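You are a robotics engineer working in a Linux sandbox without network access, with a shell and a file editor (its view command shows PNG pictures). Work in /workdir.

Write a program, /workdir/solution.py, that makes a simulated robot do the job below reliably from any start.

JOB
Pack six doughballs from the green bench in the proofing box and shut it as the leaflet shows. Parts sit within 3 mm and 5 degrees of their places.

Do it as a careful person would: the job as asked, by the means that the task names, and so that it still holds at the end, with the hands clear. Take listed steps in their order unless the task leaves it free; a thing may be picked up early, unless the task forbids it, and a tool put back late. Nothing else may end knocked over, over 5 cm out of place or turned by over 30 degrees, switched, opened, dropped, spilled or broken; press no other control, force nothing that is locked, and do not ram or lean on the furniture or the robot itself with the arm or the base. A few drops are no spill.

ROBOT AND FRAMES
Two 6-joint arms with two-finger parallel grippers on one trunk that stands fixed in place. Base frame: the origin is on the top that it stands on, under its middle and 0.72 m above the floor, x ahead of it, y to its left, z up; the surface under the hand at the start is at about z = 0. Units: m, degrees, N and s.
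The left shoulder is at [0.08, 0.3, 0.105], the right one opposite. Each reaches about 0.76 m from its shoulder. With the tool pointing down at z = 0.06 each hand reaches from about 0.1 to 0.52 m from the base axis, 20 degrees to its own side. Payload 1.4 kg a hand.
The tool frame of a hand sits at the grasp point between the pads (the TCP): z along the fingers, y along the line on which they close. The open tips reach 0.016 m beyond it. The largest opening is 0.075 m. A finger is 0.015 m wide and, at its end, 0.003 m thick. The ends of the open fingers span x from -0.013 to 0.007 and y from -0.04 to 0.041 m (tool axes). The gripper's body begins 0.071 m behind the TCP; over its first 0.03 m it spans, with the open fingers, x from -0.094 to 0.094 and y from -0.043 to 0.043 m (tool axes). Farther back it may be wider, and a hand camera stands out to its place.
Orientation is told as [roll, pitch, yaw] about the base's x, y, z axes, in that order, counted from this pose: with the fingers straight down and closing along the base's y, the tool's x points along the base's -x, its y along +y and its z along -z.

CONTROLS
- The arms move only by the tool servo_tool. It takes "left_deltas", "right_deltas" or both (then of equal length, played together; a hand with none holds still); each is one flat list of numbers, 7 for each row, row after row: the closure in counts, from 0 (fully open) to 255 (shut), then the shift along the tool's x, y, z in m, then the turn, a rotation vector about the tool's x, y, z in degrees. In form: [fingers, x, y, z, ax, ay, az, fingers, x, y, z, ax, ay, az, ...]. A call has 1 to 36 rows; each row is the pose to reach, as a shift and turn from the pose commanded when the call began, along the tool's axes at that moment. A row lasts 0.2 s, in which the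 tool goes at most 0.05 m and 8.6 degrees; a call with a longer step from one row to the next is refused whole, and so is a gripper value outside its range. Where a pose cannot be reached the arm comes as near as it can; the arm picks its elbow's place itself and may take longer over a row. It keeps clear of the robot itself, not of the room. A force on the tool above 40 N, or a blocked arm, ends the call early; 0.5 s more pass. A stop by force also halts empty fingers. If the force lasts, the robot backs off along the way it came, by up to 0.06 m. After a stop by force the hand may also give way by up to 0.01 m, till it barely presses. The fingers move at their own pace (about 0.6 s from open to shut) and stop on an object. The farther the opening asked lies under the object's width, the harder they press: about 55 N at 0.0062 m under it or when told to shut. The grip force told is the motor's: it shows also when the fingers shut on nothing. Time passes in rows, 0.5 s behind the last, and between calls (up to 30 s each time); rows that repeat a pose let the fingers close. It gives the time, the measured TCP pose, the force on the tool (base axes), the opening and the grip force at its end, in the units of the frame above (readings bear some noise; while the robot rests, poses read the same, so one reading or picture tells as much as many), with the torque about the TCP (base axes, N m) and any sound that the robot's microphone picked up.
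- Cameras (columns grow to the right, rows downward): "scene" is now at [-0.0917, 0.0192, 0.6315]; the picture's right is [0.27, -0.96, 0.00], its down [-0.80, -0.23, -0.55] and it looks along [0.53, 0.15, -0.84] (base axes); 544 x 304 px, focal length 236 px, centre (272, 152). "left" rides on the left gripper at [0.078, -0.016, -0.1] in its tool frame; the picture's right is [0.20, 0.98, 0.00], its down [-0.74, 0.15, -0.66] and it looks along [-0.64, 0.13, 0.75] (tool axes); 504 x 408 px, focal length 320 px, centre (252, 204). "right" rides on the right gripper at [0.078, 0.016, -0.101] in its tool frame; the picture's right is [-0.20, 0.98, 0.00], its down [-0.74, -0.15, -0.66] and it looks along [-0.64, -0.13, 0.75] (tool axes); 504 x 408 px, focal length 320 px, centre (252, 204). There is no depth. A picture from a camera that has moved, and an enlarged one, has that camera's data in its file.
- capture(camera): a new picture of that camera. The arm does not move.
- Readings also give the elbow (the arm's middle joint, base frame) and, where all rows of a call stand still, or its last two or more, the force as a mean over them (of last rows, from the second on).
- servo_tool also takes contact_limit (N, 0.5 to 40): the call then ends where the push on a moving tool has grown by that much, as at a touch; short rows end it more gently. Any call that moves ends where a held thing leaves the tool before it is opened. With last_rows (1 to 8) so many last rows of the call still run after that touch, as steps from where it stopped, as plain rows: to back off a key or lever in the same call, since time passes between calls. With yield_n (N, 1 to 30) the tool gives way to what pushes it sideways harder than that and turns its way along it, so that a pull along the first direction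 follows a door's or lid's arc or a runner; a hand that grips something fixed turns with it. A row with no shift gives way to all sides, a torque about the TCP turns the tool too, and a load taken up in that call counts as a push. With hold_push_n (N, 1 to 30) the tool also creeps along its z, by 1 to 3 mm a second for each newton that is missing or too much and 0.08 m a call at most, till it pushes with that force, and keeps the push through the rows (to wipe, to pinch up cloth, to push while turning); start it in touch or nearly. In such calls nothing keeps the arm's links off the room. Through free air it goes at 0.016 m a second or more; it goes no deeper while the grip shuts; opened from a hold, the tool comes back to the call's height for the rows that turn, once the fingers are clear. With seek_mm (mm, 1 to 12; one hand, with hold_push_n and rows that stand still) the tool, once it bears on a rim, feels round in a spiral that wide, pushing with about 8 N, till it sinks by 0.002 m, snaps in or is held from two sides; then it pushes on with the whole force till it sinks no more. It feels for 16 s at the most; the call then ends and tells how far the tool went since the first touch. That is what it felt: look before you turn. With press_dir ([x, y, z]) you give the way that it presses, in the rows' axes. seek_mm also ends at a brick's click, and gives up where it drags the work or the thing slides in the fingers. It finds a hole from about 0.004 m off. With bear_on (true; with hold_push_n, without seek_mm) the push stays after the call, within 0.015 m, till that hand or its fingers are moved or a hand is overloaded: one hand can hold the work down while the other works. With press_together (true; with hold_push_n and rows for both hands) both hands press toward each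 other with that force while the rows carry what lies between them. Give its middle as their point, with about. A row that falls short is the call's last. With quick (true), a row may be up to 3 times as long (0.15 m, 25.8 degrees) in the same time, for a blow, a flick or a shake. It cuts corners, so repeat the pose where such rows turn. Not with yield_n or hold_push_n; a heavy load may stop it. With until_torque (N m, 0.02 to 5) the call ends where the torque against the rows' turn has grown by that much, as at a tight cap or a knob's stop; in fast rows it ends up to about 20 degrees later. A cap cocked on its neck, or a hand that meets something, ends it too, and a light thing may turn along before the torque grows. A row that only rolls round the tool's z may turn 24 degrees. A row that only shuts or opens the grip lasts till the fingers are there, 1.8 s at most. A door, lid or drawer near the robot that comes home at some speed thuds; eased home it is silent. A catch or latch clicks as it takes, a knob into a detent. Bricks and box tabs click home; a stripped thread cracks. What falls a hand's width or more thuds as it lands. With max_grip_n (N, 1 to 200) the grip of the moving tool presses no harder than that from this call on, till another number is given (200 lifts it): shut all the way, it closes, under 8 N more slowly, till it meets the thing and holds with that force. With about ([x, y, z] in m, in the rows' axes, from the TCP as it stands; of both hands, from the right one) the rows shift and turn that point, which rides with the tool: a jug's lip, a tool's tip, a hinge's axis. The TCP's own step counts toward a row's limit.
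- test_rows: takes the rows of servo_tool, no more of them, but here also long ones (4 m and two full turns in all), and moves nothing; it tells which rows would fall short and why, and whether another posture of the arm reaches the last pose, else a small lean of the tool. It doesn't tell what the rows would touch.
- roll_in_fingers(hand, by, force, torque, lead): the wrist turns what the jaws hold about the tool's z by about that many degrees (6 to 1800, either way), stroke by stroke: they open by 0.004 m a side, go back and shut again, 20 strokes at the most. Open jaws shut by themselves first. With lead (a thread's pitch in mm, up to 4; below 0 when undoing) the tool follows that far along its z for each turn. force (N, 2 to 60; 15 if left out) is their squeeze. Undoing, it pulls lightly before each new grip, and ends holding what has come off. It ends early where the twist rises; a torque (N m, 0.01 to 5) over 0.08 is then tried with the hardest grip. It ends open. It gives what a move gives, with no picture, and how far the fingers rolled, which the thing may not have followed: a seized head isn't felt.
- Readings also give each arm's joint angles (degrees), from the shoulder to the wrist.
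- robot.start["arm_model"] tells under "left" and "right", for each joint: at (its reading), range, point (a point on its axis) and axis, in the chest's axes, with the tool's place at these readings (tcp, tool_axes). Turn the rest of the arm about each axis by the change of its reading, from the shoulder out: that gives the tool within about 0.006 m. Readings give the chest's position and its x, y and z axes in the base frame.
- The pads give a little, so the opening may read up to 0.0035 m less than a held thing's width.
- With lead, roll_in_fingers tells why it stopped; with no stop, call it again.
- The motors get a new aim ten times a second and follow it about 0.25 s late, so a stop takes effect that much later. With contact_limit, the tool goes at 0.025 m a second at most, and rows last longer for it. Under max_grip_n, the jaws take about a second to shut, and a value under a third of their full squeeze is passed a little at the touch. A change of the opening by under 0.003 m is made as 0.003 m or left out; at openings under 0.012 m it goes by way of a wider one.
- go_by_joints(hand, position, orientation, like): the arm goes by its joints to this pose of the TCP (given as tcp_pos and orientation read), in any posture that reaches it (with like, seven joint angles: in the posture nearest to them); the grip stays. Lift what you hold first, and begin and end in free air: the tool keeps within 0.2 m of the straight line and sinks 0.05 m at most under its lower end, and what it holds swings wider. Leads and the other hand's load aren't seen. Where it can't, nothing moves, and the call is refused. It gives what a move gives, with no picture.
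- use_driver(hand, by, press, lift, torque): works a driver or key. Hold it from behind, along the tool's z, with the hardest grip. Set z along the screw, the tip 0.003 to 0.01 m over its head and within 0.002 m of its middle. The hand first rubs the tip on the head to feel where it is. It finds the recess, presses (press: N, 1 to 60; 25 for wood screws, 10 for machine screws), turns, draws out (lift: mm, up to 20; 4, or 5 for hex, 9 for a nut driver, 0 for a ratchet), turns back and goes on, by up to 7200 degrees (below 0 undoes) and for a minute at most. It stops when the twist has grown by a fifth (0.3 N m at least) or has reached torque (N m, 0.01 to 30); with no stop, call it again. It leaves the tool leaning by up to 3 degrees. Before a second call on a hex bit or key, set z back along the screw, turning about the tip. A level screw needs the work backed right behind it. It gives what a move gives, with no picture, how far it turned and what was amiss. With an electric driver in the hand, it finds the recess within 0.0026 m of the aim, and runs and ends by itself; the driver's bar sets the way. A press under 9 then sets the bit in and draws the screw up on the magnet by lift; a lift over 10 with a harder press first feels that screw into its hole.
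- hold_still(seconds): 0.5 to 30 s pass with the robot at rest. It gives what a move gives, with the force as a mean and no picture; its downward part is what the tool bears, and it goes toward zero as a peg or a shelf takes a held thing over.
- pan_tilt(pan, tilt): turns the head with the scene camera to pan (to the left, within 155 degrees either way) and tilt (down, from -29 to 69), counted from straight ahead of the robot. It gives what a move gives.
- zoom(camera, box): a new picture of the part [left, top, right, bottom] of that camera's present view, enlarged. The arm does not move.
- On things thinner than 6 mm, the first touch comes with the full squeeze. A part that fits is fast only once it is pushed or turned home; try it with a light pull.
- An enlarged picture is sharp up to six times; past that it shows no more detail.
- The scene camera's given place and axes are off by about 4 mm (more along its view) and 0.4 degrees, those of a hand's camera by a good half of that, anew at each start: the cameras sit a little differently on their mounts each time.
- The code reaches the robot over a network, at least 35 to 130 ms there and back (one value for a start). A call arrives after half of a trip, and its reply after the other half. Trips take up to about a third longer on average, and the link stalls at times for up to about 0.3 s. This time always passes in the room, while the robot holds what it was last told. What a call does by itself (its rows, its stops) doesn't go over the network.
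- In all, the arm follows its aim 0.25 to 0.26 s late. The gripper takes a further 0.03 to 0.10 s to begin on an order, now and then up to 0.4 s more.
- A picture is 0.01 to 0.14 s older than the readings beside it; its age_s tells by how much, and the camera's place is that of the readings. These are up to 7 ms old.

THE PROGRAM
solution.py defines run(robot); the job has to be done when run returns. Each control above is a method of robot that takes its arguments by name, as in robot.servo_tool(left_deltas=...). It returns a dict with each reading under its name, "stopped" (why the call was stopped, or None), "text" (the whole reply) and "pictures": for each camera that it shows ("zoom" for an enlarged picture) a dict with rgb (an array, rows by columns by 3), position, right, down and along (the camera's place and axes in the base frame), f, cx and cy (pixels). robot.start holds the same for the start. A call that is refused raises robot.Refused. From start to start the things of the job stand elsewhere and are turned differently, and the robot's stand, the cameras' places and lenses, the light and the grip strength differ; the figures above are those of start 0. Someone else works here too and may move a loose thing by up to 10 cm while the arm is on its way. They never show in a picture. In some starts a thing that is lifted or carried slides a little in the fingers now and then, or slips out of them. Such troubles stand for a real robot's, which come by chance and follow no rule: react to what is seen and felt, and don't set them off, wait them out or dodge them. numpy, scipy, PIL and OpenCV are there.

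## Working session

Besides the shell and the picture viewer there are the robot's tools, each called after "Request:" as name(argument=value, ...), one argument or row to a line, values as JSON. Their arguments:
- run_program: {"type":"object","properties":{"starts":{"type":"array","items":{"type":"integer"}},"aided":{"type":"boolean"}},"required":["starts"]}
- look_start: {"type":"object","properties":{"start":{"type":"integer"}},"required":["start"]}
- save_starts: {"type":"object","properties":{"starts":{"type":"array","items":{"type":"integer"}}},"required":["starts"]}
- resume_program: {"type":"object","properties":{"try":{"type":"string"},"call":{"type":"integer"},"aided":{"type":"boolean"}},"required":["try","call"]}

Start 0 reads:
clock: 0.0
left_tcp_pos: [0.3973, 0.2971, 0.1328]
left_orientation: [-0.3, 0.1, 0.2]
left_contact_force: [-1.4, -0.6, -0.3]
left_moment: [0.0, -0.05, -0.01]
left_grip_width: 0.075
left_gripper_force: 0.0
left_joint angles: [0.3, 24.9, 0.0, 72.4, 82.8, 89.7, 0.5]
left_elbow: [0.191, 0.299, 0.345]
right_tcp_pos: [0.3985, -0.2976, 0.1311]
right_orientation: [0.3, -0.1, -0.2]
right_contact_force: [-1.4, 0.0, -1.0]
right_moment: [0.01, -0.02, 0.01]
right_grip_width: 0.075
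right_gripper_force: 0.1
right_joint angles: [0.2, 24.9, 0.0, 72.8, 82.2, 89.7, 0.4]
right_elbow: [0.1908, -0.299, 0.3452]
chest position: [0.0001, 0.0, 0.1052]
chest axes: [[1.0, 0.0, 0.0], [0.0, 1.0, 0.0], [0.0, 0.0, 1.0]]
head pan, tilt: [15.7, 56.7]
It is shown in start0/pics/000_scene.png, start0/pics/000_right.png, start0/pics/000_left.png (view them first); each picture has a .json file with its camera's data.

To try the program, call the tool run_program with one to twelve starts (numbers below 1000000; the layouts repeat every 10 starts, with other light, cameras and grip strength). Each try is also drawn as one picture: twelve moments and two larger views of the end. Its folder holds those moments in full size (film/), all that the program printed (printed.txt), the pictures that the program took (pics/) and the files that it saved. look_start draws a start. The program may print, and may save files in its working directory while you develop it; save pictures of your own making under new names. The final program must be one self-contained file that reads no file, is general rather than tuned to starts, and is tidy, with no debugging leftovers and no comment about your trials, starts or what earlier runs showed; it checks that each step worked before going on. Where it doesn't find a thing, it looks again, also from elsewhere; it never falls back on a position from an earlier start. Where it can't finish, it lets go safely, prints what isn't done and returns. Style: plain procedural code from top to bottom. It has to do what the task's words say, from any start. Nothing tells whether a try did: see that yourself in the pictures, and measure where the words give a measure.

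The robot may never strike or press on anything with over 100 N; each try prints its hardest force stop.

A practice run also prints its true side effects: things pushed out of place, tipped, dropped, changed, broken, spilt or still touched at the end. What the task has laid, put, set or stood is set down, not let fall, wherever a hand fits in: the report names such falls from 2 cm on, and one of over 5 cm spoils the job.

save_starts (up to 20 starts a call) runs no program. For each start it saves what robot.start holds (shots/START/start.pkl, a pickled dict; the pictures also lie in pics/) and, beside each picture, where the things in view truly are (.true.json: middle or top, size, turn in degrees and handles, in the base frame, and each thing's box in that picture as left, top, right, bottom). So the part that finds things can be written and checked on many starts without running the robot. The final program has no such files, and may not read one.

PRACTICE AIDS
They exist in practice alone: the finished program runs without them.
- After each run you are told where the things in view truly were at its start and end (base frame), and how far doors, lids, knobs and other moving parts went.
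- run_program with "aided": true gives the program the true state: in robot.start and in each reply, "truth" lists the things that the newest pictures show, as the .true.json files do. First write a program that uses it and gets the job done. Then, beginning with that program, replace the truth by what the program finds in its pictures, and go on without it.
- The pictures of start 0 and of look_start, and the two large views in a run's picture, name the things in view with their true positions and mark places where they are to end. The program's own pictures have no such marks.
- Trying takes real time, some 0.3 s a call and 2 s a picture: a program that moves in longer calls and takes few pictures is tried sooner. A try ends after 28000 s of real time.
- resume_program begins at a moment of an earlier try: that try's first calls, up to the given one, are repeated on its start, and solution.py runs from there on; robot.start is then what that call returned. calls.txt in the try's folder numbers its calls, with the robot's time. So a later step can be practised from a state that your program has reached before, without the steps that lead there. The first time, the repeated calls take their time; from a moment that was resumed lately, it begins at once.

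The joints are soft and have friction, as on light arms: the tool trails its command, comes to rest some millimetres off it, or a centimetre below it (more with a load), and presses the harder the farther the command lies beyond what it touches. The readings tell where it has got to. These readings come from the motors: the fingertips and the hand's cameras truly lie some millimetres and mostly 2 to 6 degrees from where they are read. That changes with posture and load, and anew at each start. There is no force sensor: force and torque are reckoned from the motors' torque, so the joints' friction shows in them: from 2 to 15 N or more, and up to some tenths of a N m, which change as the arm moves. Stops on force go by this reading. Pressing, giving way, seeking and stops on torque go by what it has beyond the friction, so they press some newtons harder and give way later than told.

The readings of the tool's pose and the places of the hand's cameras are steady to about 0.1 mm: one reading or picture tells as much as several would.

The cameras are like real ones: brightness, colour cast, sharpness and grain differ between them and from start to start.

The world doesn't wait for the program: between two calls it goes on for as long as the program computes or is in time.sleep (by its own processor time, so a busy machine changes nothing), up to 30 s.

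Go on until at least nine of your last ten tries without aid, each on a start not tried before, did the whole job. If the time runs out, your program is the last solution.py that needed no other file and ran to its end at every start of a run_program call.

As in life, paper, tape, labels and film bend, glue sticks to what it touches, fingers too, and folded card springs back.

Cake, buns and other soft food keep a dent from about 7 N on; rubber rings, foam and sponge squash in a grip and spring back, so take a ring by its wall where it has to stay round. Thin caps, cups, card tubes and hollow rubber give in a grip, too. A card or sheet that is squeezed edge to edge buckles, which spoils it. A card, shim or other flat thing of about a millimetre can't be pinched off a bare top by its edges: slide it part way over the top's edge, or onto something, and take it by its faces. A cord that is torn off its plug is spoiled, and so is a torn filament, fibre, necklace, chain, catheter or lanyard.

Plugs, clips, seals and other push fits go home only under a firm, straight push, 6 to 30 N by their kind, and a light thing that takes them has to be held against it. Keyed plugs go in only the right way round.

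```bash
cd /workdir; ls -laR . | head -50; cat start0/pics/*.json; nproc; free -g; python3 -V
```

```text
.:
total 16
drwxr-xr-x  4 agent agent 4096 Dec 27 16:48 .
drwxr-xr-x 22 root  root  4096 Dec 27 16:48 ..
drwxr-xr-x  2 agent agent 4096 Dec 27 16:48 pics
drwxr-xr-x  3 agent agent 4096 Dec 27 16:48 start0

./pics:
total 8
drwxr-xr-x 2 agent agent 4096 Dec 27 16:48 .
drwxr-xr-x 4 agent agent 4096 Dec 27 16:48 ..

./start0:
total 12
drwxr-xr-x 3 agent agent 4096 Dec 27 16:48 .
drwxr-xr-x 4 agent agent 4096 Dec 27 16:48 ..
drwxr-xr-x 2 agent agent 4096 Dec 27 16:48 pics

./start0/pics:
total 796
drwxr-xr-x 2 agent agent   4096 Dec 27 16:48 .
drwxr-xr-x 3 agent agent   4096 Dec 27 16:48 ..
-rw-r--r-- 1 agent agent    198 Jan  1  1970 000_left.json
-rw-r--r-- 1 agent agent 289925 Jan  1  1970 000_left.png
-rw-r--r-- 1 agent agent    200 Jan  1  1970 000_right.json
-rw-r--r-- 1 agent agent 240789 Jan  1  1970 000_right.png
-rw-r--r-- 1 agent agent    198 Jan  1  1970 000_scene.json
-rw-r--r-- 1 agent agent 260492 Jan  1  1970 000_scene.png
{"position": [0.3198, 0.2795, 0.2334], "right": [-0.206, 0.9785, -0.0059], "down": [0.7381, 0.1593, 0.6556], "along": [0.6424, 0.1307, -0.7552], "f": 320.0, "cx": 252.0, "cy": 204.0, "age_s": 0.041}{"position": [0.3194, -0.2815, 0.2312], "right": [0.2069, 0.9784, 0.0054], "down": [0.7361, -0.1593, 0.6578], "along": [0.6444, -0.1321, -0.7532], "f": 320.0, "cx": 252.0, "cy": 204.0, "age_s": 0.028}{"position": [-0.0917, 0.0192, 0.6315], "right": [0.271, -0.9626, 0.0], "down": [-0.8046, -0.2265, -0.5489], "along": [0.5284, 0.1488, -0.8359], "f": 236.4, "cx": 272.0, "cy": 152.0, "age_s": 0.032}2
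               total        used        free      shared  buff/cache   available
Mem:               3           0           3           0           0           3
Swap:              0           0           0
Python 3.13.15
```

View /workdir/start0/pics/000_scene.png

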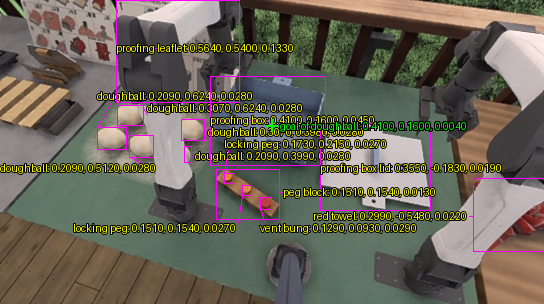

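View /workdir/start0/pics/000_left.png

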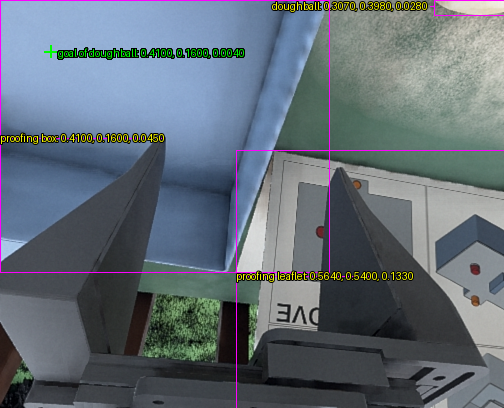

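View /workdir/start0/pics/000_right.png

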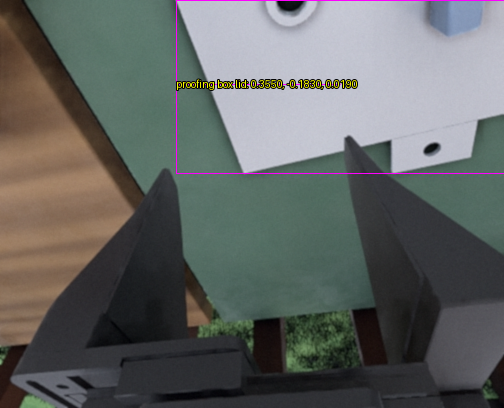

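Request:
save_starts(
  starts=[0,1,2,3,4,5,6,7,8,9,10,11,12,13,14,15,16,17,18,19],
)

```text
shots/0: start.pkl, pics/000_scene.true.json, pics/000_right.true.json, pics/000_left.true.json
shots/1: start.pkl, pics/000_scene.true.json, pics/000_right.true.json, pics/000_left.true.json
shots/2: start.pkl, pics/000_scene.true.json, pics/000_right.true.json, pics/000_left.true.json
shots/3: start.pkl, pics/000_scene.true.json, pics/000_right.true.json, pics/000_left.true.json
shots/4: start.pkl, pics/000_scene.true.json, pics/000_right.true.json, pics/000_left.true.json
shots/5: start.pkl, pics/000_scene.true.json, pics/000_right.true.json, pics/000_left.true.json
shots/6: start.pkl, pics/000_scene.true.json, pics/000_right.true.json, pics/000_left.true.json
shots/7: start.pkl, pics/000_scene.true.json, pics/000_right.true.json, pics/000_left.true.json
shots/8: start.pkl, pics/000_scene.true.json, pics/000_right.true.json, pics/000_left.true.json
shots/9: start.pkl, pics/000_scene.true.json, pics/000_right.true.json, pics/000_left.true.json
shots/10: start.pkl, pics/000_scene.true.json, pics/000_right.true.json, pics/000_left.true.json
shots/11: start.pkl, pics/000_scene.true.json, pics/000_right.true.json, pics/000_left.true.json
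shots/12: start.pkl, pics/000_scene.true.json, pics/000_right.true.json, pics/000_left.true.json
shots/13: start.pkl, pics/000_scene.true.json, pics/000_right.true.json, pics/000_left.true.json
shots/14: start.pkl, pics/000_scene.true.json, pics/000_right.true.json, pics/000_left.true.json
shots/15: start.pkl, pics/000_scene.true.json, pics/000_right.true.json, pics/000_left.true.json
shots/16: start.pkl, pics/000_scene.true.json, pics/000_right.true.json, pics/000_left.true.json
shots/17: start.pkl, pics/000_scene.true.json, pics/000_right.true.json, pics/000_left.true.json
shots/18: start.pkl, pics/000_scene.true.json, pics/000_right.true.json, pics/000_left.true.json
shots/19: start.pkl, pics/000_scene.true.json, pics/000_right.true.json, pics/000_left.true.json
```

Request:
look_start(
  start=1,
)

```text
clock: 0.0
left_tcp_pos: [0.3997, 0.2976, 0.1182]
left_orientation: [-0.3, -0.4, 0.3]
left_contact_force: [-0.2, 0.0, 0.7]
left_moment: [0.02, -0.03, -0.01]
left_grip_width: 0.0749
left_gripper_force: 0.0
left_joint angles: [0.2, 24.6, 0.0, 76.1, 78.9, 89.7, 0.5]
left_elbow: [0.1903, 0.2999, 0.3449]
right_tcp_pos: [0.397, -0.2977, 0.1316]
right_orientation: [0.3, 0.1, -0.3]
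right_contact_force: [-0.3, 0.1, 0.0]
right_moment: [0.0, 0.02, -0.04]
right_grip_width: 0.0749
right_gripper_force: 0.2
right_joint angles: [0.2, 24.8, 0.0, 72.8, 82.5, 89.7, 0.5]
right_elbow: [0.1911, -0.3, 0.345]
chest position: [-0.0, 0.0001, 0.105]
chest axes: [[1.0, 0.0, 0.0], [0.0, 1.0, 0.0], [0.0, 0.0, 1.0]]
head pan, tilt: [15.8, 53.0]
pictures: runs/002_start1/pics/000_scene.png, runs/002_start1/pics/000_right.png, runs/002_start1/pics/000_left.png
```

```bash
cd /workdir; ls shots/0 shots/0/pics; python3 -c "
import json,pickle
print(json.dumps(json.load(open('shots/0/pics/000_scene.true.json')),indent=0).replace('\n',' '))
s=pickle.load(open('shots/0/start.pkl','rb'))
for k,v in s.items():
    if k!='pictures': print(k,':',v)
"
```

```text
shots/0:
pics
start.pkl

shots/0/pics:
000_left.json
000_left.png
000_left.true.json
000_right.json
000_right.png
000_right.true.json
000_scene.json
000_scene.png
000_scene.true.json
{ "time_s": 0.0, "things": [ { "name": "doughball", "centre": [ 0.209, 0.512, 0.028 ], "corners": [ [ 0.187, 0.48, 0.028 ], [ 0.231, 0.48, 0.029 ], [ 0.217, 0.551, 0.021 ], [ 0.188, 0.54, 0.03 ] ], "top_z": 0.058, "box": [ 129, 135, 153, 157 ] }, { "name": "proofing box", "top": [ 0.41, 0.16, 0.004 ], "size": [ 0.294, 0.224 ], "yaw": -93.0 }, { "name": "doughball", "centre": [ 0.307, 0.624, 0.028 ], "corners": [ [ 0.301, 0.584, 0.021 ], [ 0.337, 0.608, 0.019 ], [ 0.313, 0.664, 0.02 ], [ 0.277, 0.639, 0.021 ] ], "top_z": 0.058, "box": [ 117, 105, 143, 125 ] }, { "name": "doughball", "centre": [ 0.307, 0.398, 0.028 ], "corners": [ [ 0.313, 0.358, 0.021 ], [ 0.338, 0.405, 0.029 ], [ 0.301, 0.438, 0.02 ], [ 0.276, 0.39, 0.028 ] ], "top_z": 0.058, "box": [ 181, 119, 204, 140 ] }, { "name": "doughball", "centre": [ 0.209, 0.624, 0.028 ], "corners":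 [ [ 0.22, 0.585, 0.021 ], [ 0.228, 0.654, 0.03 ], [ 0.185, 0.654, 0.027 ], [ 0.189, 0.591, 0.027 ] ], "top_z": 0.057, "box": [ 97, 127, 126, 149 ] }, { "name": "doughball", "centre": [ 0.209, 0.399, 0.028 ], "corners": [ [ 0.199, 0.36, 0.02 ], [ 0.24, 0.388, 0.027 ], [ 0.219, 0.438, 0.02 ], [ 0.179, 0.408, 0.028 ] ], "top_z": 0.057, "box": [ 184, 146, 191, 162 ] }, { "name": "proofing box", "centre": [ 0.41, 0.16, 0.045 ], "size": [ 0.3, 0.298, 0.09 ], "yaw": -93.0, "tilt": 0, "foot_top_z": [ 0.0, 0.09 ], "box": [ 210, 76, 325, 165 ] }, { "name": "proofing box lid", "centre": [ 0.355, -0.183, 0.019 ], "size": [ 0.3, 0.298, 0.038 ], "yaw": -87.0, "tilt": 0, "foot_top_z": [ 0.0, 0.038 ], "box": [ 320, 123, 430, 210 ] }, { "name": "vent bung", "centre": [ 0.129, 0.093, 0.029 ], "size": [ 0.028, 0.028, 0.023 ], "yaw": 161.0, "tilt": 0, "foot_top_z": [ 0.017, 0.04 ], "box": [ 260, 197, 271, 209 ] }, { "name": "locking peg", "centre": [ 0.173, 0.215, 0.027 ], "size": [ 0.023, 0.023, 0.035 ], "yaw": 161.0, "tilt": 0, "foot_top_z": [ 0.009, 0.044 ], "box": [ 224, 173, 233, 183 ] }, { "name": "locking peg", "centre": [ 0.151, 0.154, 0.027 ], "size": [ 0.023, 0.023, 0.035 ], "yaw": 161.0, "tilt": 0, "foot_top_z": [ 0.009, 0.044 ], "box": [ 242, 185, 251, 195 ] }, { "name": "red towel", "centre": [ 0.299, -0.548, 0.022 ], "corners": [ [ 0.342, -0.659, 0.014 ], [ 0.4, -0.512, 0.008 ], [ 0.185, -0.447, 0.006 ], [ 0.256, -0.653, 0.026 ] ], "top_z": 0.06, "own_corners": [ [ 0.256, -0.653, 0.026 ], [ 0.387, -0.613, 0.003 ], [ 0.309, -0.586, 0.06 ], [ 0.2, -0.44, 0.003 ] ], "lies_open": 0.19, "box": [ 473, 178, 544, 251 ] }, { "name": "proofing leaflet", "centre": [ 0.564, 0.54, 0.133 ], "size": [ 0.42, 0.193, 0.265 ], "yaw": -90.0, "tilt": 0, "foot_top_z": [ 0.0, 0.265 ], "box": [ 116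, 0, 239, 102 ] }, { "name": "peg block", "centre": [ 0.151, 0.154, 0.013 ], "size": [ 0.04, 0.19, 0.026 ], "yaw": 161.0, "tilt": 0, "foot_top_z": [ 0.0, 0.026 ], "box": [ 216, 169, 279, 219 ] } ] }
stopped : None
text : clock: 0.0
left_tcp_pos: [0.3973, 0.2971, 0.1328]
left_orientation: [-0.3, 0.1, 0.2]
left_contact_force: [-1.4, -0.6, -0.3]
left_moment: [0.0, -0.05, -0.01]
left_grip_width: 0.075
left_gripper_force: 0.0
left_joint angles: [0.3, 24.9, 0.0, 72.4, 82.8, 89.7, 0.5]
left_elbow: [0.191, 0.299, 0.345]
right_tcp_pos: [0.3985, -0.2976, 0.1311]
right_orientation: [0.3, -0.1, -0.2]
right_contact_force: [-1.4, 0.0, -1.0]
right_moment: [0.01, -0.02, 0.01]
right_grip_width: 0.075
right_gripper_force: 0.1
right_joint angles: [0.2, 24.9, 0.0, 72.8, 82.2, 89.7, 0.4]
right_elbow: [0.1908, -0.299, 0.3452]
chest position: [0.0001, 0.0, 0.1052]
chest axes: [[1.0, 0.0, 0.0], [0.0, 1.0, 0.0], [0.0, 0.0, 1.0]]
head pan, tilt: [15.7, 56.7]
clock : 0.0
left_tcp_pos : [0.3973, 0.2971, 0.1328]
left_orientation : [-0.3, 0.1, 0.2]
left_contact_force : [-1.4, -0.6, -0.3]
left_moment : [0.0, -0.05, -0.01]
left_grip_width : 0.075
left_gripper_force : 0.0
left_joint angles : [0.3, 24.9, 0.0, 72.4, 82.8, 89.7, 0.5]
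left_elbow : [0.191, 0.299, 0.345]
right_tcp_pos : [0.3985, -0.2976, 0.1311]
right_orientation : [0.3, -0.1, -0.2]
right_contact_force : [-1.4, 0.0, -1.0]
right_moment : [0.01, -0.02, 0.01]
right_grip_width : 0.075
right_gripper_force : 0.1
right_joint angles : [0.2, 24.9, 0.0, 72.8, 82.2, 89.7, 0.4]
right_elbow : [0.1908, -0.299, 0.3452]
chest position : [0.0001, 0.0, 0.1052]
chest axes : [[1.0, 0.0, 0.0], [0.0, 1.0, 0.0], [0.0, 0.0, 1.0]]
head pan, tilt : [15.7, 56.7]
arm_model : {'left': {'at': [0.28, 24.88, 0.0, 72.37, 82.81, 89.69, 0.49], 'range': [[-148.0, 173.0], [-88.0, 118.0], [0.0, 0.0], [2.0, 175.0], [-88.0, 88.0], [2.0, 178.0], [-118.0, 118.0]], 'point': [[0.06, 0.3, -0.0409], [0.08, 0.2999, 0.0], [0.08, 0.2999, 0.0], [0.1911, 0.2993, 0.2395], [0.4417, 0.2981, 0.2682], [0.4811, 0.298, 0.1941], [0.4416, 0.298, 0.1589]], 'axis': [[0.0, 0.0, -1.0], [0.0049, 1.0, 0.0], [0.0, 0.0, 0.0], [0.0049, 1.0, 0.0], [0.0049, 1.0, 0.0], [1.0, -0.0049, -0.0009], [0.001, 0.0054, 1.0]], 'slides': [False, False, False, False, False, False, False], 'tcp': [0.3974, 0.2971, 0.0279], 'tool_axes': [[-1.0, -0.0036, 0.001], [-0.0037, 1.0, -0.0053], [-0.001, -0.0054, -1.0]]}, 'right': {'at': [0.21, 24.87, 0.0, 72.78, 82.24, 89.71, 0.42], 'range': [[-148.0, 173.0], [-88.0, 118.0], [0.0, 0.0], [2.0, 175.0], [-88.0, 88.0], [2.0, 178.0], [-118.0, 118.0]], 'point': [[0.06, -0.3, -0.0409], [0.08, -0.2999, 0.0], [0.08, -0.2999, 0.0], [0.191, -0.2995, 0.2395], [0.4419, -0.2986, 0.2664], [0.4815, -0.2984, 0.1924], [0.442, -0.2984, 0.1571]], 'axis': [[0.0, 0.0, 1.0], [-0.0037, 1.0, 0.0], [0.0, 0.0, 0.0], [-0.0037, 1.0, 0.0], [-0.0037, 1.0, 0.0], [-1.0, -0.0037, -0.0018], [0.0018, 0.0051, -1.0]], 'slides': [False, False, False, False, False, False, False], 'tcp': [0.3983, -0.2976, 0.026], 'tool_axes':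 [[-1.0, 0.0035, -0.0018], [0.0035, 1.0, 0.0051], [0.0018, 0.0051, -1.0]]}}
```

View /workdir/runs/002_start1/pics/000_scene.png

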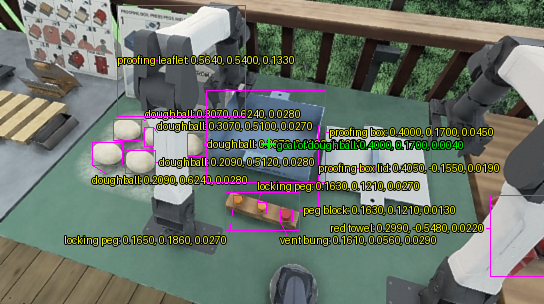

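```bash
cd /workdir; python3 -c "
import json,pickle
for s in range(20):
    t=json.load(open(f'shots/{s}/pics/000_scene.true.json'))
    st=pickle.load(open(f'shots/{s}/start.pkl','rb'))
    print('---',s, st['head pan, tilt'], st['pictures']['scene']['position'], st['pictures']['scene']['f'],st['pictures']['left']['f'],st['pictures']['right']['f'], st['left_tcp_pos'])
    if s>=12: 
        print([ (x['centre'],x['yaw']) for x in t['things'] if x['name'] in ('proofing box','proofing box lid') and 'centre' in x]); continue
    for x in sorted(t['things'],key=lambda x:x['name']):
        if x['name']=='doughball': print('  d',x['centre'],end='')
    print()
    for x in sorted(t['things'],key=lambda x:x['name']):
        if x['name']!='doughball' and 'centre' in x: print('  ',x['name'],x['centre'],x.get('size'),x.get('yaw'))
"
python3 -c "
from PIL import Image
W=Image.new('RGB',(544*3,304*4))
for s in range(12):
    W.paste(Image.open(f'/workdir/shots/{s}/pics/000_scene.png'),((s%3)*544,(s//3)*304))
W.save('/workdir/pics/all.png')"
```

```text
--- 0 [15.7, 56.7] [-0.0917  0.0192  0.6315] 236.4 320.0 320.0 [0.3973, 0.2971, 0.1328]
  d [0.209, 0.512, 0.028]  d [0.307, 0.624, 0.028]  d [0.307, 0.398, 0.028]  d [0.209, 0.624, 0.028]  d [0.209, 0.399, 0.028]
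   locking peg [0.173, 0.215, 0.027] [0.023, 0.023, 0.035] 161.0
   locking peg [0.151, 0.154, 0.027] [0.023, 0.023, 0.035] 161.0
   peg block [0.151, 0.154, 0.013] [0.04, 0.19, 0.026] 161.0
   proofing box [0.41, 0.16, 0.045] [0.3, 0.298, 0.09] -93.0
   proofing box lid [0.355, -0.183, 0.019] [0.3, 0.298, 0.038] -87.0
   proofing leaflet [0.564, 0.54, 0.133] [0.42, 0.193, 0.265] -90.0
   red towel [0.299, -0.548, 0.022] None None
   vent bung [0.129, 0.093, 0.029] [0.028, 0.028, 0.023] 161.0
--- 1 [15.8, 53.0] [-0.0879  0.0204  0.6363] 252.6 320.0 320.0 [0.3997, 0.2976, 0.1182]
  d [0.307, 0.51, 0.027]  d [0.209, 0.512, 0.028]  d [0.307, 0.624, 0.028]  d [0.307, 0.398, 0.028]  d [0.209, 0.624, 0.028]
   basil pot [0.575, -0.54, -0.122] [0.054, 0.054, 0.095] -90.0
   filler stopper [0.475, -0.535, -0.158] [0.027, 0.027, 0.023] 180.0
   locking peg [0.165, 0.186, 0.027] [0.023, 0.023, 0.035] 178.0
   locking peg [0.163, 0.121, 0.027] [0.023, 0.023, 0.035] 178.0
   peg block [0.163, 0.121, 0.013] [0.04, 0.19, 0.026] 178.0
   proofing box [0.4, 0.17, 0.045] [0.3, 0.298, 0.09] -90.0
   proofing box lid [0.405, -0.155, 0.019] [0.3, 0.298, 0.038] -88.0
   proofing leaflet [0.564, 0.54, 0.133] [0.42, 0.193, 0.265] -90.0
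   red towel [0.299, -0.548, 0.022] None None
   vent bung [0.161, 0.056, 0.029] [0.028, 0.028, 0.023] 178.0
--- 2 [7.8, 51.7] [-0.0846  0.0104  0.6379] 190.2 320.0 320.0 [0.3986, 0.2974, 0.1292]
  d [0.209, 0.512, 0.028]  d [0.307, 0.624, 0.028]  d [0.307, 0.398, 0.028]  d [0.209, 0.624, 0.028]
   locking peg [0.153, 0.228, 0.027] [0.023, 0.023, 0.035] -174.0
   locking peg [0.16, 0.163, 0.027] [0.023, 0.023, 0.035] -174.0
   peg block [0.16, 0.163, 0.013] [0.04, 0.19, 0.026] -174.0
   proofing box [0.387, 0.156, 0.045] [0.3, 0.298, 0.09] -90.0
   proofing box lid [0.377, -0.205, 0.019] [0.3, 0.298, 0.038] -77.0
   proofing leaflet [0.522, 0.538, 0.133] [0.42, 0.193, 0.265] -91.0
   red towel [0.299, -0.548, 0.022] None None
   vent bung [0.167, 0.099, 0.029] [0.028, 0.028, 0.023] -174.0
--- 3 [11.7, 54.1] [-0.0878  0.0149  0.6347] 233.7 320.0 320.0 [0.3993, 0.2973, 0.127]
  d [0.209, 0.512, 0.028]  d [0.209, 0.399, 0.028]  d [0.209, 0.624, 0.028]  d [0.307, 0.624, 0.028]  d [0.307, 0.398, 0.028]
   locking peg [0.169, 0.163, 0.027] [0.023, 0.023, 0.035] 170.0
   locking peg [0.158, 0.099, 0.027] [0.023, 0.023, 0.035] 170.0
   peg block [0.158, 0.099, 0.013] [0.04, 0.19, 0.026] 170.0
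   proofing box [0.404, 0.157, 0.045] [0.3, 0.298, 0.09] -91.0
   proofing box lid [0.375, -0.169, 0.019] [0.3, 0.298, 0.038] -91.0
   proofing leaflet [0.56, 0.536, 0.133] [0.42, 0.193, 0.265] -89.0
   red towel [0.299, -0.548, 0.022] None None
   vent bung [0.146, 0.035, 0.029] [0.028, 0.028, 0.023] 170.0
--- 4 [9.2, 54.4] [-0.0875  0.0118  0.6343] 227.5 320.0 320.0 [0.3979, 0.2973, 0.132]
  d [0.307, 0.398, 0.028]  d [0.307, 0.624, 0.028]  d [0.209, 0.399, 0.028]  d [0.209, 0.512, 0.028]  d [0.209, 0.624, 0.028]
   basil pot [0.575, -0.54, -0.122] [0.054, 0.054, 0.095] -90.0
   filler stopper [0.475, -0.535, -0.158] [0.027, 0.027, 0.023] 180.0
   locking peg [0.132, 0.184, 0.027] [0.023, 0.023, 0.035] -160.0
   locking peg [0.154, 0.123, 0.027] [0.023, 0.023, 0.035] -160.0
   peg block [0.154, 0.123, 0.013] [0.04, 0.19, 0.026] -160.0
   proofing box [0.397, 0.151, 0.045] [0.3, 0.298, 0.09] -90.0
   proofing box lid [0.336, -0.215, 0.019] [0.3, 0.298, 0.038] -79.0
   proofing leaflet [0.532, 0.54, 0.133] [0.42, 0.193, 0.265] -91.0
   red towel [0.299, -0.548, 0.022] None None
   vent bung [0.175, 0.061, 0.029] [0.028, 0.028, 0.023] -160.0
--- 5 [11.9, 56.5] [-0.0903  0.0147  0.6317] 193.7 320.0 320.0 [0.3982, 0.2974, 0.1316]
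  d [0.307, 0.624, 0.028]  d [0.209, 0.512, 0.028]  d [0.209, 0.624, 0.028]  d [0.307, 0.398, 0.028]
   basil pot [0.575, -0.54, -0.122] [0.054, 0.054, 0.095] -90.0
   filler stopper [0.475, -0.535, -0.158] [0.027, 0.027, 0.023] 180.0
   locking peg [0.189, 0.19, 0.027] [0.023, 0.023, 0.035] 166.0
   locking peg [0.173, 0.127, 0.027] [0.023, 0.023, 0.035] 166.0
   peg block [0.173, 0.127, 0.013] [0.04, 0.19, 0.026] 166.0
   proofing box [0.4, 0.17, 0.045] [0.3, 0.298, 0.09] -90.0
   proofing box lid [0.387, -0.216, 0.019] [0.3, 0.298, 0.038] -69.0
   proofing leaflet [0.564, 0.54, 0.133] [0.42, 0.193, 0.265] -90.0
   red towel [0.299, -0.548, 0.022] None None
   vent bung [0.158, 0.064, 0.029] [0.028, 0.028, 0.023] 166.0
--- 6 [18.9, 59.3] [-0.0956  0.0221  0.6282] 190.1 320.0 320.0 [0.3974, 0.2972, 0.1323]
  d [0.307, 0.624, 0.028]  d [0.209, 0.624, 0.028]  d [0.307, 0.398, 0.028]  d [0.209, 0.512, 0.028]
   basil pot [0.575, -0.54, -0.122] [0.054, 0.054, 0.095] -90.0
   filler stopper [0.475, -0.535, -0.158] [0.027, 0.027, 0.023] 180.0
   locking peg [0.182, 0.21, 0.027] [0.023, 0.023, 0.035] 161.0
   locking peg [0.161, 0.149, 0.027] [0.023, 0.023, 0.035] 161.0
   peg block [0.161, 0.149, 0.013] [0.04, 0.19, 0.026] 161.0
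   proofing box [0.395, 0.167, 0.045] [0.3, 0.298, 0.09] -91.0
   proofing box lid [0.342, -0.166, 0.019] [0.3, 0.298, 0.038] -88.0
   proofing leaflet [0.574, 0.543, 0.133] [0.42, 0.193, 0.265] -90.0
   red towel [0.299, -0.548, 0.022] None None
   vent bung [0.14, 0.088, 0.029] [0.028, 0.028, 0.023] 161.0
--- 7 [10.5, 53.2] [-0.0866  0.0136  0.6359] 227.6 320.0 320.0 [0.3994, 0.2969, 0.1256]
  d [0.307, 0.51, 0.027]  d [0.209, 0.512, 0.028]  d [0.307, 0.624, 0.028]  d [0.307, 0.398, 0.028]  d [0.209, 0.624, 0.028]
   locking peg [0.229, 0.206, 0.027] [0.023, 0.023, 0.035] 150.0
   locking peg [0.196, 0.149, 0.027] [0.023, 0.023, 0.035] 150.0
   peg block [0.196, 0.149, 0.013] [0.04, 0.19, 0.026] 150.0
   proofing box [0.428, 0.163, 0.045] [0.3, 0.298, 0.09] -91.0
   proofing box lid [0.348, -0.217, 0.019] [0.3, 0.298, 0.038] -95.0
   proofing leaflet [0.564, 0.54, 0.133] [0.42, 0.193, 0.265] -90.0
   red towel [0.299, -0.548, 0.022] None None
   vent bung [0.163, 0.093, 0.029] [0.028, 0.028, 0.023] 150.0
--- 8 [19.7, 54.4] [-0.0909  0.0247  0.6343] 223.2 320.0 320.0 [0.3984, 0.2971, 0.1355]
  d [0.307, 0.51, 0.027]  d [0.209, 0.512, 0.028]  d [0.307, 0.398, 0.028]  d [0.209, 0.624, 0.028]  d [0.307, 0.624, 0.028]
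   basil pot [0.575, -0.54, -0.122] [0.054, 0.054, 0.095] -90.0
   filler stopper [0.475, -0.535, -0.158] [0.027, 0.027, 0.023] 180.0
   locking peg [0.165, 0.177, 0.027] [0.023, 0.023, 0.035] -166.0
   locking peg [0.181, 0.114, 0.027] [0.023, 0.023, 0.035] -166.0
   peg block [0.181, 0.114, 0.013] [0.04, 0.19, 0.026] -166.0
   proofing box [0.404, 0.164, 0.045] [0.3, 0.298, 0.09] -88.0
   proofing box lid [0.312, -0.168, 0.019] [0.3, 0.298, 0.038] -88.0
   proofing leaflet [0.564, 0.54, 0.133] [0.42, 0.193, 0.265] -90.0
   red towel [0.299, -0.548, 0.022] None None
   vent bung [0.197, 0.051, 0.029] [0.028, 0.028, 0.023] -166.0
--- 9 [10.6, 54.9] [-0.0883  0.0133  0.6337] 225.6 320.0 320.0 [0.3976, 0.2972, 0.1321]
  d [0.307, 0.624, 0.028]  d [0.209, 0.399, 0.028]  d [0.307, 0.398, 0.028]  d [0.209, 0.624, 0.028]  d [0.209, 0.512, 0.028]
   basil pot [0.575, -0.54, -0.122] [0.054, 0.054, 0.095] -90.0
   filler stopper [0.475, -0.535, -0.158] [0.027, 0.027, 0.023] 180.0
   locking peg [0.202, 0.252, 0.027] [0.023, 0.023, 0.035] 171.0
   locking peg [0.192, 0.187, 0.027] [0.023, 0.023, 0.035] 171.0
   peg block [0.192, 0.187, 0.013] [0.04, 0.19, 0.026] 171.0
   proofing box [0.415, 0.159, 0.045] [0.3, 0.298, 0.09] -87.0
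   proofing box lid [0.425, -0.214, 0.019] [0.3, 0.298, 0.038] -78.0
   proofing leaflet [0.564, 0.54, 0.133] [0.42, 0.193, 0.265] -90.0
   red towel [0.299, -0.548, 0.022] None None
   vent bung [0.182, 0.123, 0.029] [0.028, 0.028, 0.023] 171.0
--- 10 [8.5, 50.7] [-0.0809  0.0118  0.6357] 200.9 320.0 320.0 [0.3975, 0.297, 0.1329]
  d [0.209, 0.512, 0.028]  d [0.307, 0.624, 0.028]  d [0.307, 0.398, 0.028]  d [0.209, 0.624, 0.028]  d [0.209, 0.399, 0.028]
   locking peg [0.173, 0.215, 0.027] [0.023, 0.023, 0.035] 161.0
   locking peg [0.151, 0.154, 0.027] [0.023, 0.023, 0.035] 161.0
   peg block [0.151, 0.154, 0.013] [0.04, 0.19, 0.026] 161.0
   proofing box [0.41, 0.16, 0.045] [0.3, 0.298, 0.09] -93.0
   proofing box lid [0.355, -0.183, 0.019] [0.3, 0.298, 0.038] -87.0
   proofing leaflet [0.564, 0.54, 0.133] [0.42, 0.193, 0.265] -90.0
   red towel [0.299, -0.548, 0.022] None None
   vent bung [0.129, 0.093, 0.029] [0.028, 0.028, 0.023] 161.0
--- 11 [20.3, 55.0] [-0.0918  0.0253  0.6336] 210.0 320.0 320.0 [0.399, 0.2976, 0.1181]
  d [0.307, 0.51, 0.027]  d [0.209, 0.512, 0.028]  d [0.307, 0.624, 0.028]  d [0.307, 0.398, 0.028]  d [0.209, 0.624, 0.028]
   basil pot [0.575, -0.54, -0.122] [0.054, 0.054, 0.095] -90.0
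   filler stopper [0.475, -0.535, -0.158] [0.027, 0.027, 0.023] 180.0
   locking peg [0.165, 0.186, 0.027] [0.023, 0.023, 0.035] 178.0
   locking peg [0.163, 0.121, 0.027] [0.023, 0.023, 0.035] 178.0
   peg block [0.163, 0.121, 0.013] [0.04, 0.19, 0.026] 178.0
   proofing box [0.4, 0.17, 0.045] [0.3, 0.298, 0.09] -90.0
   proofing box lid [0.405, -0.155, 0.019] [0.3, 0.298, 0.038] -88.0
   proofing leaflet [0.564, 0.54, 0.133] [0.42, 0.193, 0.265] -90.0
   red towel [0.299, -0.548, 0.022] None None
   vent bung [0.161, 0.056, 0.029] [0.028, 0.028, 0.023] 178.0
--- 12 [12.9, 55.4] [-0.0895  0.0162  0.633 ] 242.4 320.0 320.0 [0.3987, 0.2976, 0.1292]
[([0.387, 0.156, 0.045], -90.0), ([0.377, -0.205, 0.019], -77.0)]
--- 13 [20.3, 60.4] [-0.0973  0.0232  0.627 ] 193.0 320.0 320.0 [0.3989, 0.2972, 0.1267]
[([0.404, 0.157, 0.045], -91.0), ([0.375, -0.169, 0.019], -91.0)]
--- 14 [11.6, 50.0] [-0.0838  0.0156  0.6401] 234.5 320.0 320.0 [0.398, 0.2972, 0.1319]
[([0.397, 0.151, 0.045], -90.0), ([0.336, -0.215, 0.019], -79.0)]
--- 15 [13.9, 49.5] [-0.0841  0.0188  0.6408] 196.2 320.0 320.0 [0.3982, 0.2974, 0.1314]
[([0.4, 0.17, 0.045], -90.0), ([0.387, -0.216, 0.019], -69.0)]
--- 16 [24.8, 63.6] [-0.1029  0.0264  0.6234] 184.0 320.0 320.0 [0.3974, 0.2973, 0.1324]
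[([0.395, 0.167, 0.045], -91.0), ([0.342, -0.166, 0.019], -88.0)]
--- 17 [7.1, 59.2] [-0.0923  0.0085  0.6284] 204.5 320.0 320.0 [0.3995, 0.2971, 0.1257]
[([0.428, 0.163, 0.045], -91.0), ([0.348, -0.217, 0.019], -95.0)]
--- 18 [14.2, 56.1] [-0.0906  0.0176  0.6321] 195.1 320.0 320.0 [0.3985, 0.2969, 0.1356]
[([0.404, 0.164, 0.045], -88.0), ([0.312, -0.168, 0.019], -88.0)]
--- 19 [9.2, 46.6] [-0.0801  0.0129  0.6449] 240.1 320.0 320.0 [0.3972, 0.2973, 0.1322]
[([0.415, 0.159, 0.045], -87.0), ([0.425, -0.214, 0.019], -78.0)]
```

View /workdir/pics/all.png

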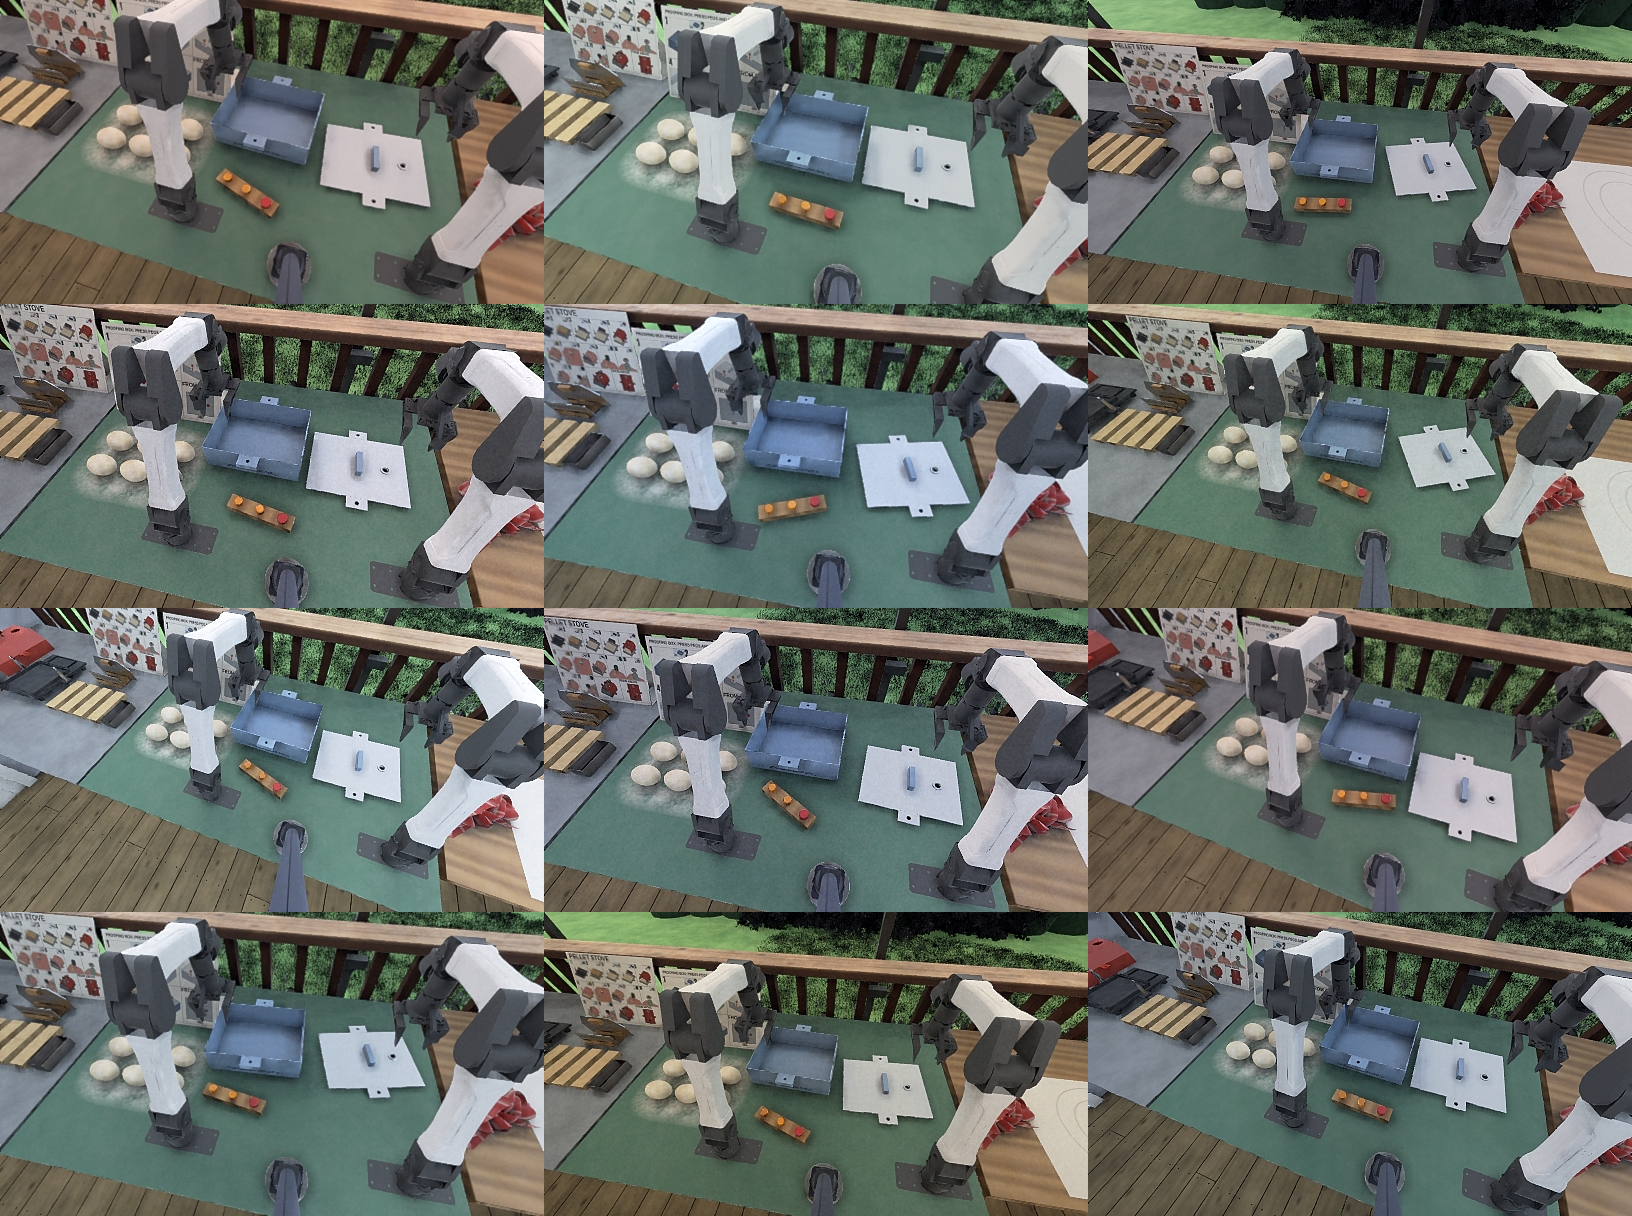

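```bash
mkdir -p /workdir/dev && cd /workdir && cat > dev/base.py <<'EOF'
import numpy as np, cv2, pickle, time
from scipy.spatial.transform import Rotation as Rot
R0 = np.diag([-1.0, 1.0, -1.0])
def rpy(r, p, y):
    return Rot.from_euler('xyz', [r, p, y], degrees=True).as_matrix() @ R0
def pose(st, hand):
    return np.array(st[hand + '_tcp_pos'], float), rpy(*st[hand + '_orientation'])
S = {}
def note(r):
    S['last'] = r
    return r
def rows_to(p0, R_0, p1, R_1, grip, step=0.04, turn=7.0):
    d = R_0.T @ (np.array(p1) - p0)
    w = np.degrees(Rot.from_matrix(R_0.T @ R_1).as_rotvec())
    n = int(max(1, np.ceil(np.linalg.norm(d) / step), np.ceil(np.linalg.norm(w) / turn)))
    out = []
    for i in range(1, n + 1):
        out += [grip] + list(d * i / n) + list(w * i / n)
    return [float(x) for x in out]
def move(robot, hand, p1, R_1, grip=0, step=0.04, **kw):
    p0, R_0 = S[hand]
    rows = rows_to(p0, R_0, p1, R_1, grip, step)
    r = note(robot.servo_tool(**{hand + '_deltas': rows}, **kw))
    S[hand] = (np.array(p1, float), R_1)
    print('MOVE', hand, np.round(p1, 4), '->', r[hand + '_tcp_pos'], r[hand + '_orientation'], r[hand + '_contact_force'], r[hand+'_joint angles'], r['stopped'], r['clock'], list(r['pictures']))
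    return r
EOF
cat dev/base.py > solution.py; cat >> solution.py <<'EOF'
def run(robot):
    st = robot.start
    for h in ('left', 'right'):
        S[h] = pose(st, h)
    r = move(robot, 'left', [0.36, 0.3, 0.25], rpy(0, 0, 0))
    print(r['text'])
    print([k for k in r])
    r = move(robot, 'left', [0.30, 0.52, 0.25], rpy(0, -30, 0))
    r = robot.capture(camera='left')
    print(r['text'])
    robot.zoom(camera='left', box=[0, 0, 504, 408])
    r = move(robot, 'left', [0.30, 0.52, 0.20], rpy(0, -10, 0))
    r = robot.capture(camera='left')
    r = move(robot, 'left', [0.25, 0.3, 0.25], rpy(0, 0, 0))
    r = move(robot, 'left', [0.3, 0.1, 0.2], rpy(0, 0, -40))
    r = robot.pan_tilt(pan=35, tilt=35)
    print(r['text'])
    r = robot.zoom(camera='scene', box=[172, 72, 372, 222])
    print(r['text'], {k: (v if k != 'rgb' else v.shape) for k, v in r['pictures']['zoom'].items()})
EOF
```

```text
(no output)
```

Request:
run_program(
  starts=[0],
  aided=true,
)

```text
start 0: the program ran to its end; ended at 9 s after 10 calls; force stops 0; side effects: none; picture: runs/003_start0/film.png
truly, at the start (base frame, m): doughball middle [0.209, 0.512, 0.028]; proofing box top [0.41, 0.16, 0.004], turned -93.0 degrees; doughball middle [0.307, 0.624, 0.028]; doughball middle [0.307, 0.398, 0.028]; doughball middle [0.209, 0.624, 0.028]; doughball middle [0.209, 0.399, 0.028]; proofing box middle [0.41, 0.16, 0.045], turned -93.0 degrees; proofing box lid middle [0.355, -0.183, 0.019], turned -87.0 degrees; vent bung middle [0.129, 0.093, 0.029], turned 161.0 degrees; locking peg middle [0.173, 0.215, 0.027], turned 161.0 degrees; locking peg middle [0.151, 0.154, 0.027], turned 161.0 degrees; red towel middle [0.299, -0.548, 0.022], its own corners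 [[0.256, -0.653, 0.026], [0.387, -0.613, 0.003], [0.309, -0.586, 0.06], [0.2, -0.44, 0.003]], 19% lying open; proofing leaflet middle [0.564, 0.54, 0.133], turned -90.0 degrees; peg block middle [0.151, 0.154, 0.013], turned 161.0 degrees
truly, at the end (base frame, m): doughball middle [0.209, 0.512, 0.028]; doughball middle [0.307, 0.624, 0.028]; doughball middle [0.307, 0.398, 0.028]; doughball middle [0.209, 0.624, 0.028]; doughball middle [0.307, 0.51, 0.027]; doughball middle [0.209, 0.399, 0.028]; proofing box middle [0.41, 0.16, 0.045], turned -93.0 degrees; proofing box lid middle [0.355, -0.183, 0.019], turned -87.0 degrees; locking peg middle [0.173, 0.215, 0.027], turned 161.0 degrees; locking peg middle [0.151, 0.154, 0.027], turned 161.0 degrees; peg block middle [0.151, 0.154, 0.013], turned 161.0 degrees
0.04, 0.04, 0.03]
right_grip_width: 0.075
right_gripper_force: 0.1
right_joint angles: [0.2, 24.9, 0.0, 72.8, 82.2, 89.7, 0.4]
right_elbow: [0.1908, -0.299, 0.3452]
left joints allow a turn about the tool's z of: [120.0, -120.0]
chest position: [0.0001, 0.0, 0.1052]
chest axes: [[1.0, 0.0, 0.0], [0.0, 1.0, 0.0], [0.0, 0.0, 1.0]]
head pan, tilt: [15.7, 56.7]
['stopped', 'text', 'clock', 'left_tcp_pos', 'left_orientation', 'left_contact_force', 'left_moment', 'left_grip_width', 'left_gripper_force', 'left_joint angles', 'left_elbow', 'left hand out of reach, approached as far as the arm can', 'right_tcp_pos', 'right_orientation', 'right_contact_force', 'right_moment', 'right_grip_width', 'right_gripper_force', 'right_joint angles', 'right_elbow', "left joints allow a turn about the tool's z of", 'chest position', 'chest axes', 'head pan, tilt', 'truth', 'pictures']
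MOVE left [0.3  0.52 0.25] -> [0.3281, 0.5169, 0.1557] [-0.1, -29.8, 0.5] [1.5, 3.1, 1.4] [-44.1, 2.6, 0.0, 96.3, 58.7, 69.8, -39.6] None 2.8 []
taken
MOVE left [0.3  0.52 0.2 ] -> [0.3279, 0.5166, 0.1077] [-0.2, -10.4, -0.3] [-2.6, -1.7, -1.3] [-37.7, 16.0, 0.0, 89.2, 66.7, 83.4, -37.5] None 4.2 []
MOVE left [0.25 0.3  0.25] -> [0.2786, 0.2962, 0.1568] [-0.7, -0.1, 0.1] [-0.1, 0.2, -1.8] [0.4, -1.9, 0.0, 99.2, 82.5, 89.3, 0.5] None 6.1 []
MOVE left [0.3 0.1 0.2] -> [0.3282, 0.0979, 0.1083] [-0.2, -0.4, -39.7] [-1.9, 2.5, -1.6] [37.2, 23.7, 0.0, 79.6, 76.4, 89.8, -2.5] None 7.9 []
clock: 9.2
left_tcp_pos: [0.3283, 0.0975, 0.1084]
left_orientation: [-0.2, -0.4, -39.7]
left_contact_force: [-2.7, 1.7, -1.0]
left_moment: [0.01, 0.04, 0.01]
left_grip_width: 0.075
left_gripper_force: 0.0
left_joint angles: [37.2, 23.7, 0.0, 79.6, 76.3, 89.8, -2.5]
left_elbow: [0.1599, 0.2239, 0.3469]
right_tcp_pos: [0.3985, -0.2975, 0.1311]
right_orientation: [0.3, -0.1, -0.2]
right_contact_force: [-1.1, -0.8, 0.0]
right_moment: [0.01, 0.03, 0.01]
right_grip_width: 0.075
right_gripper_force: 0.1
right_joint angles: [0.2, 24.9, 0.0, 72.8, 82.2, 89.7, 0.4]
right_elbow: [0.1908, -0.299, 0.3452]
chest position: [0.0001, 0.0, 0.1052]
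chest axes: [[1.0, 0.0, 0.0], [0.0, 1.0, 0.0], [0.0, 0.0, 1.0]]
head pan, tilt: [35.0, 35.1]
2.03 times; it has an f, cx and cy of its own {'position': array([-0.0871,  0.0511,  0.662 ]), 'right': array([ 0.5738, -0.819 ,  0.    ]), 'down': array([-0.4712, -0.3301, -0.818 ]), 'along': array([ 0.6699,  0.4693, -0.5753]), 'f': 479.2, 'cx': 272.0, 'cy': 162.1, 'age_s': 0.027, 'rgb': (304, 544, 3)}
```

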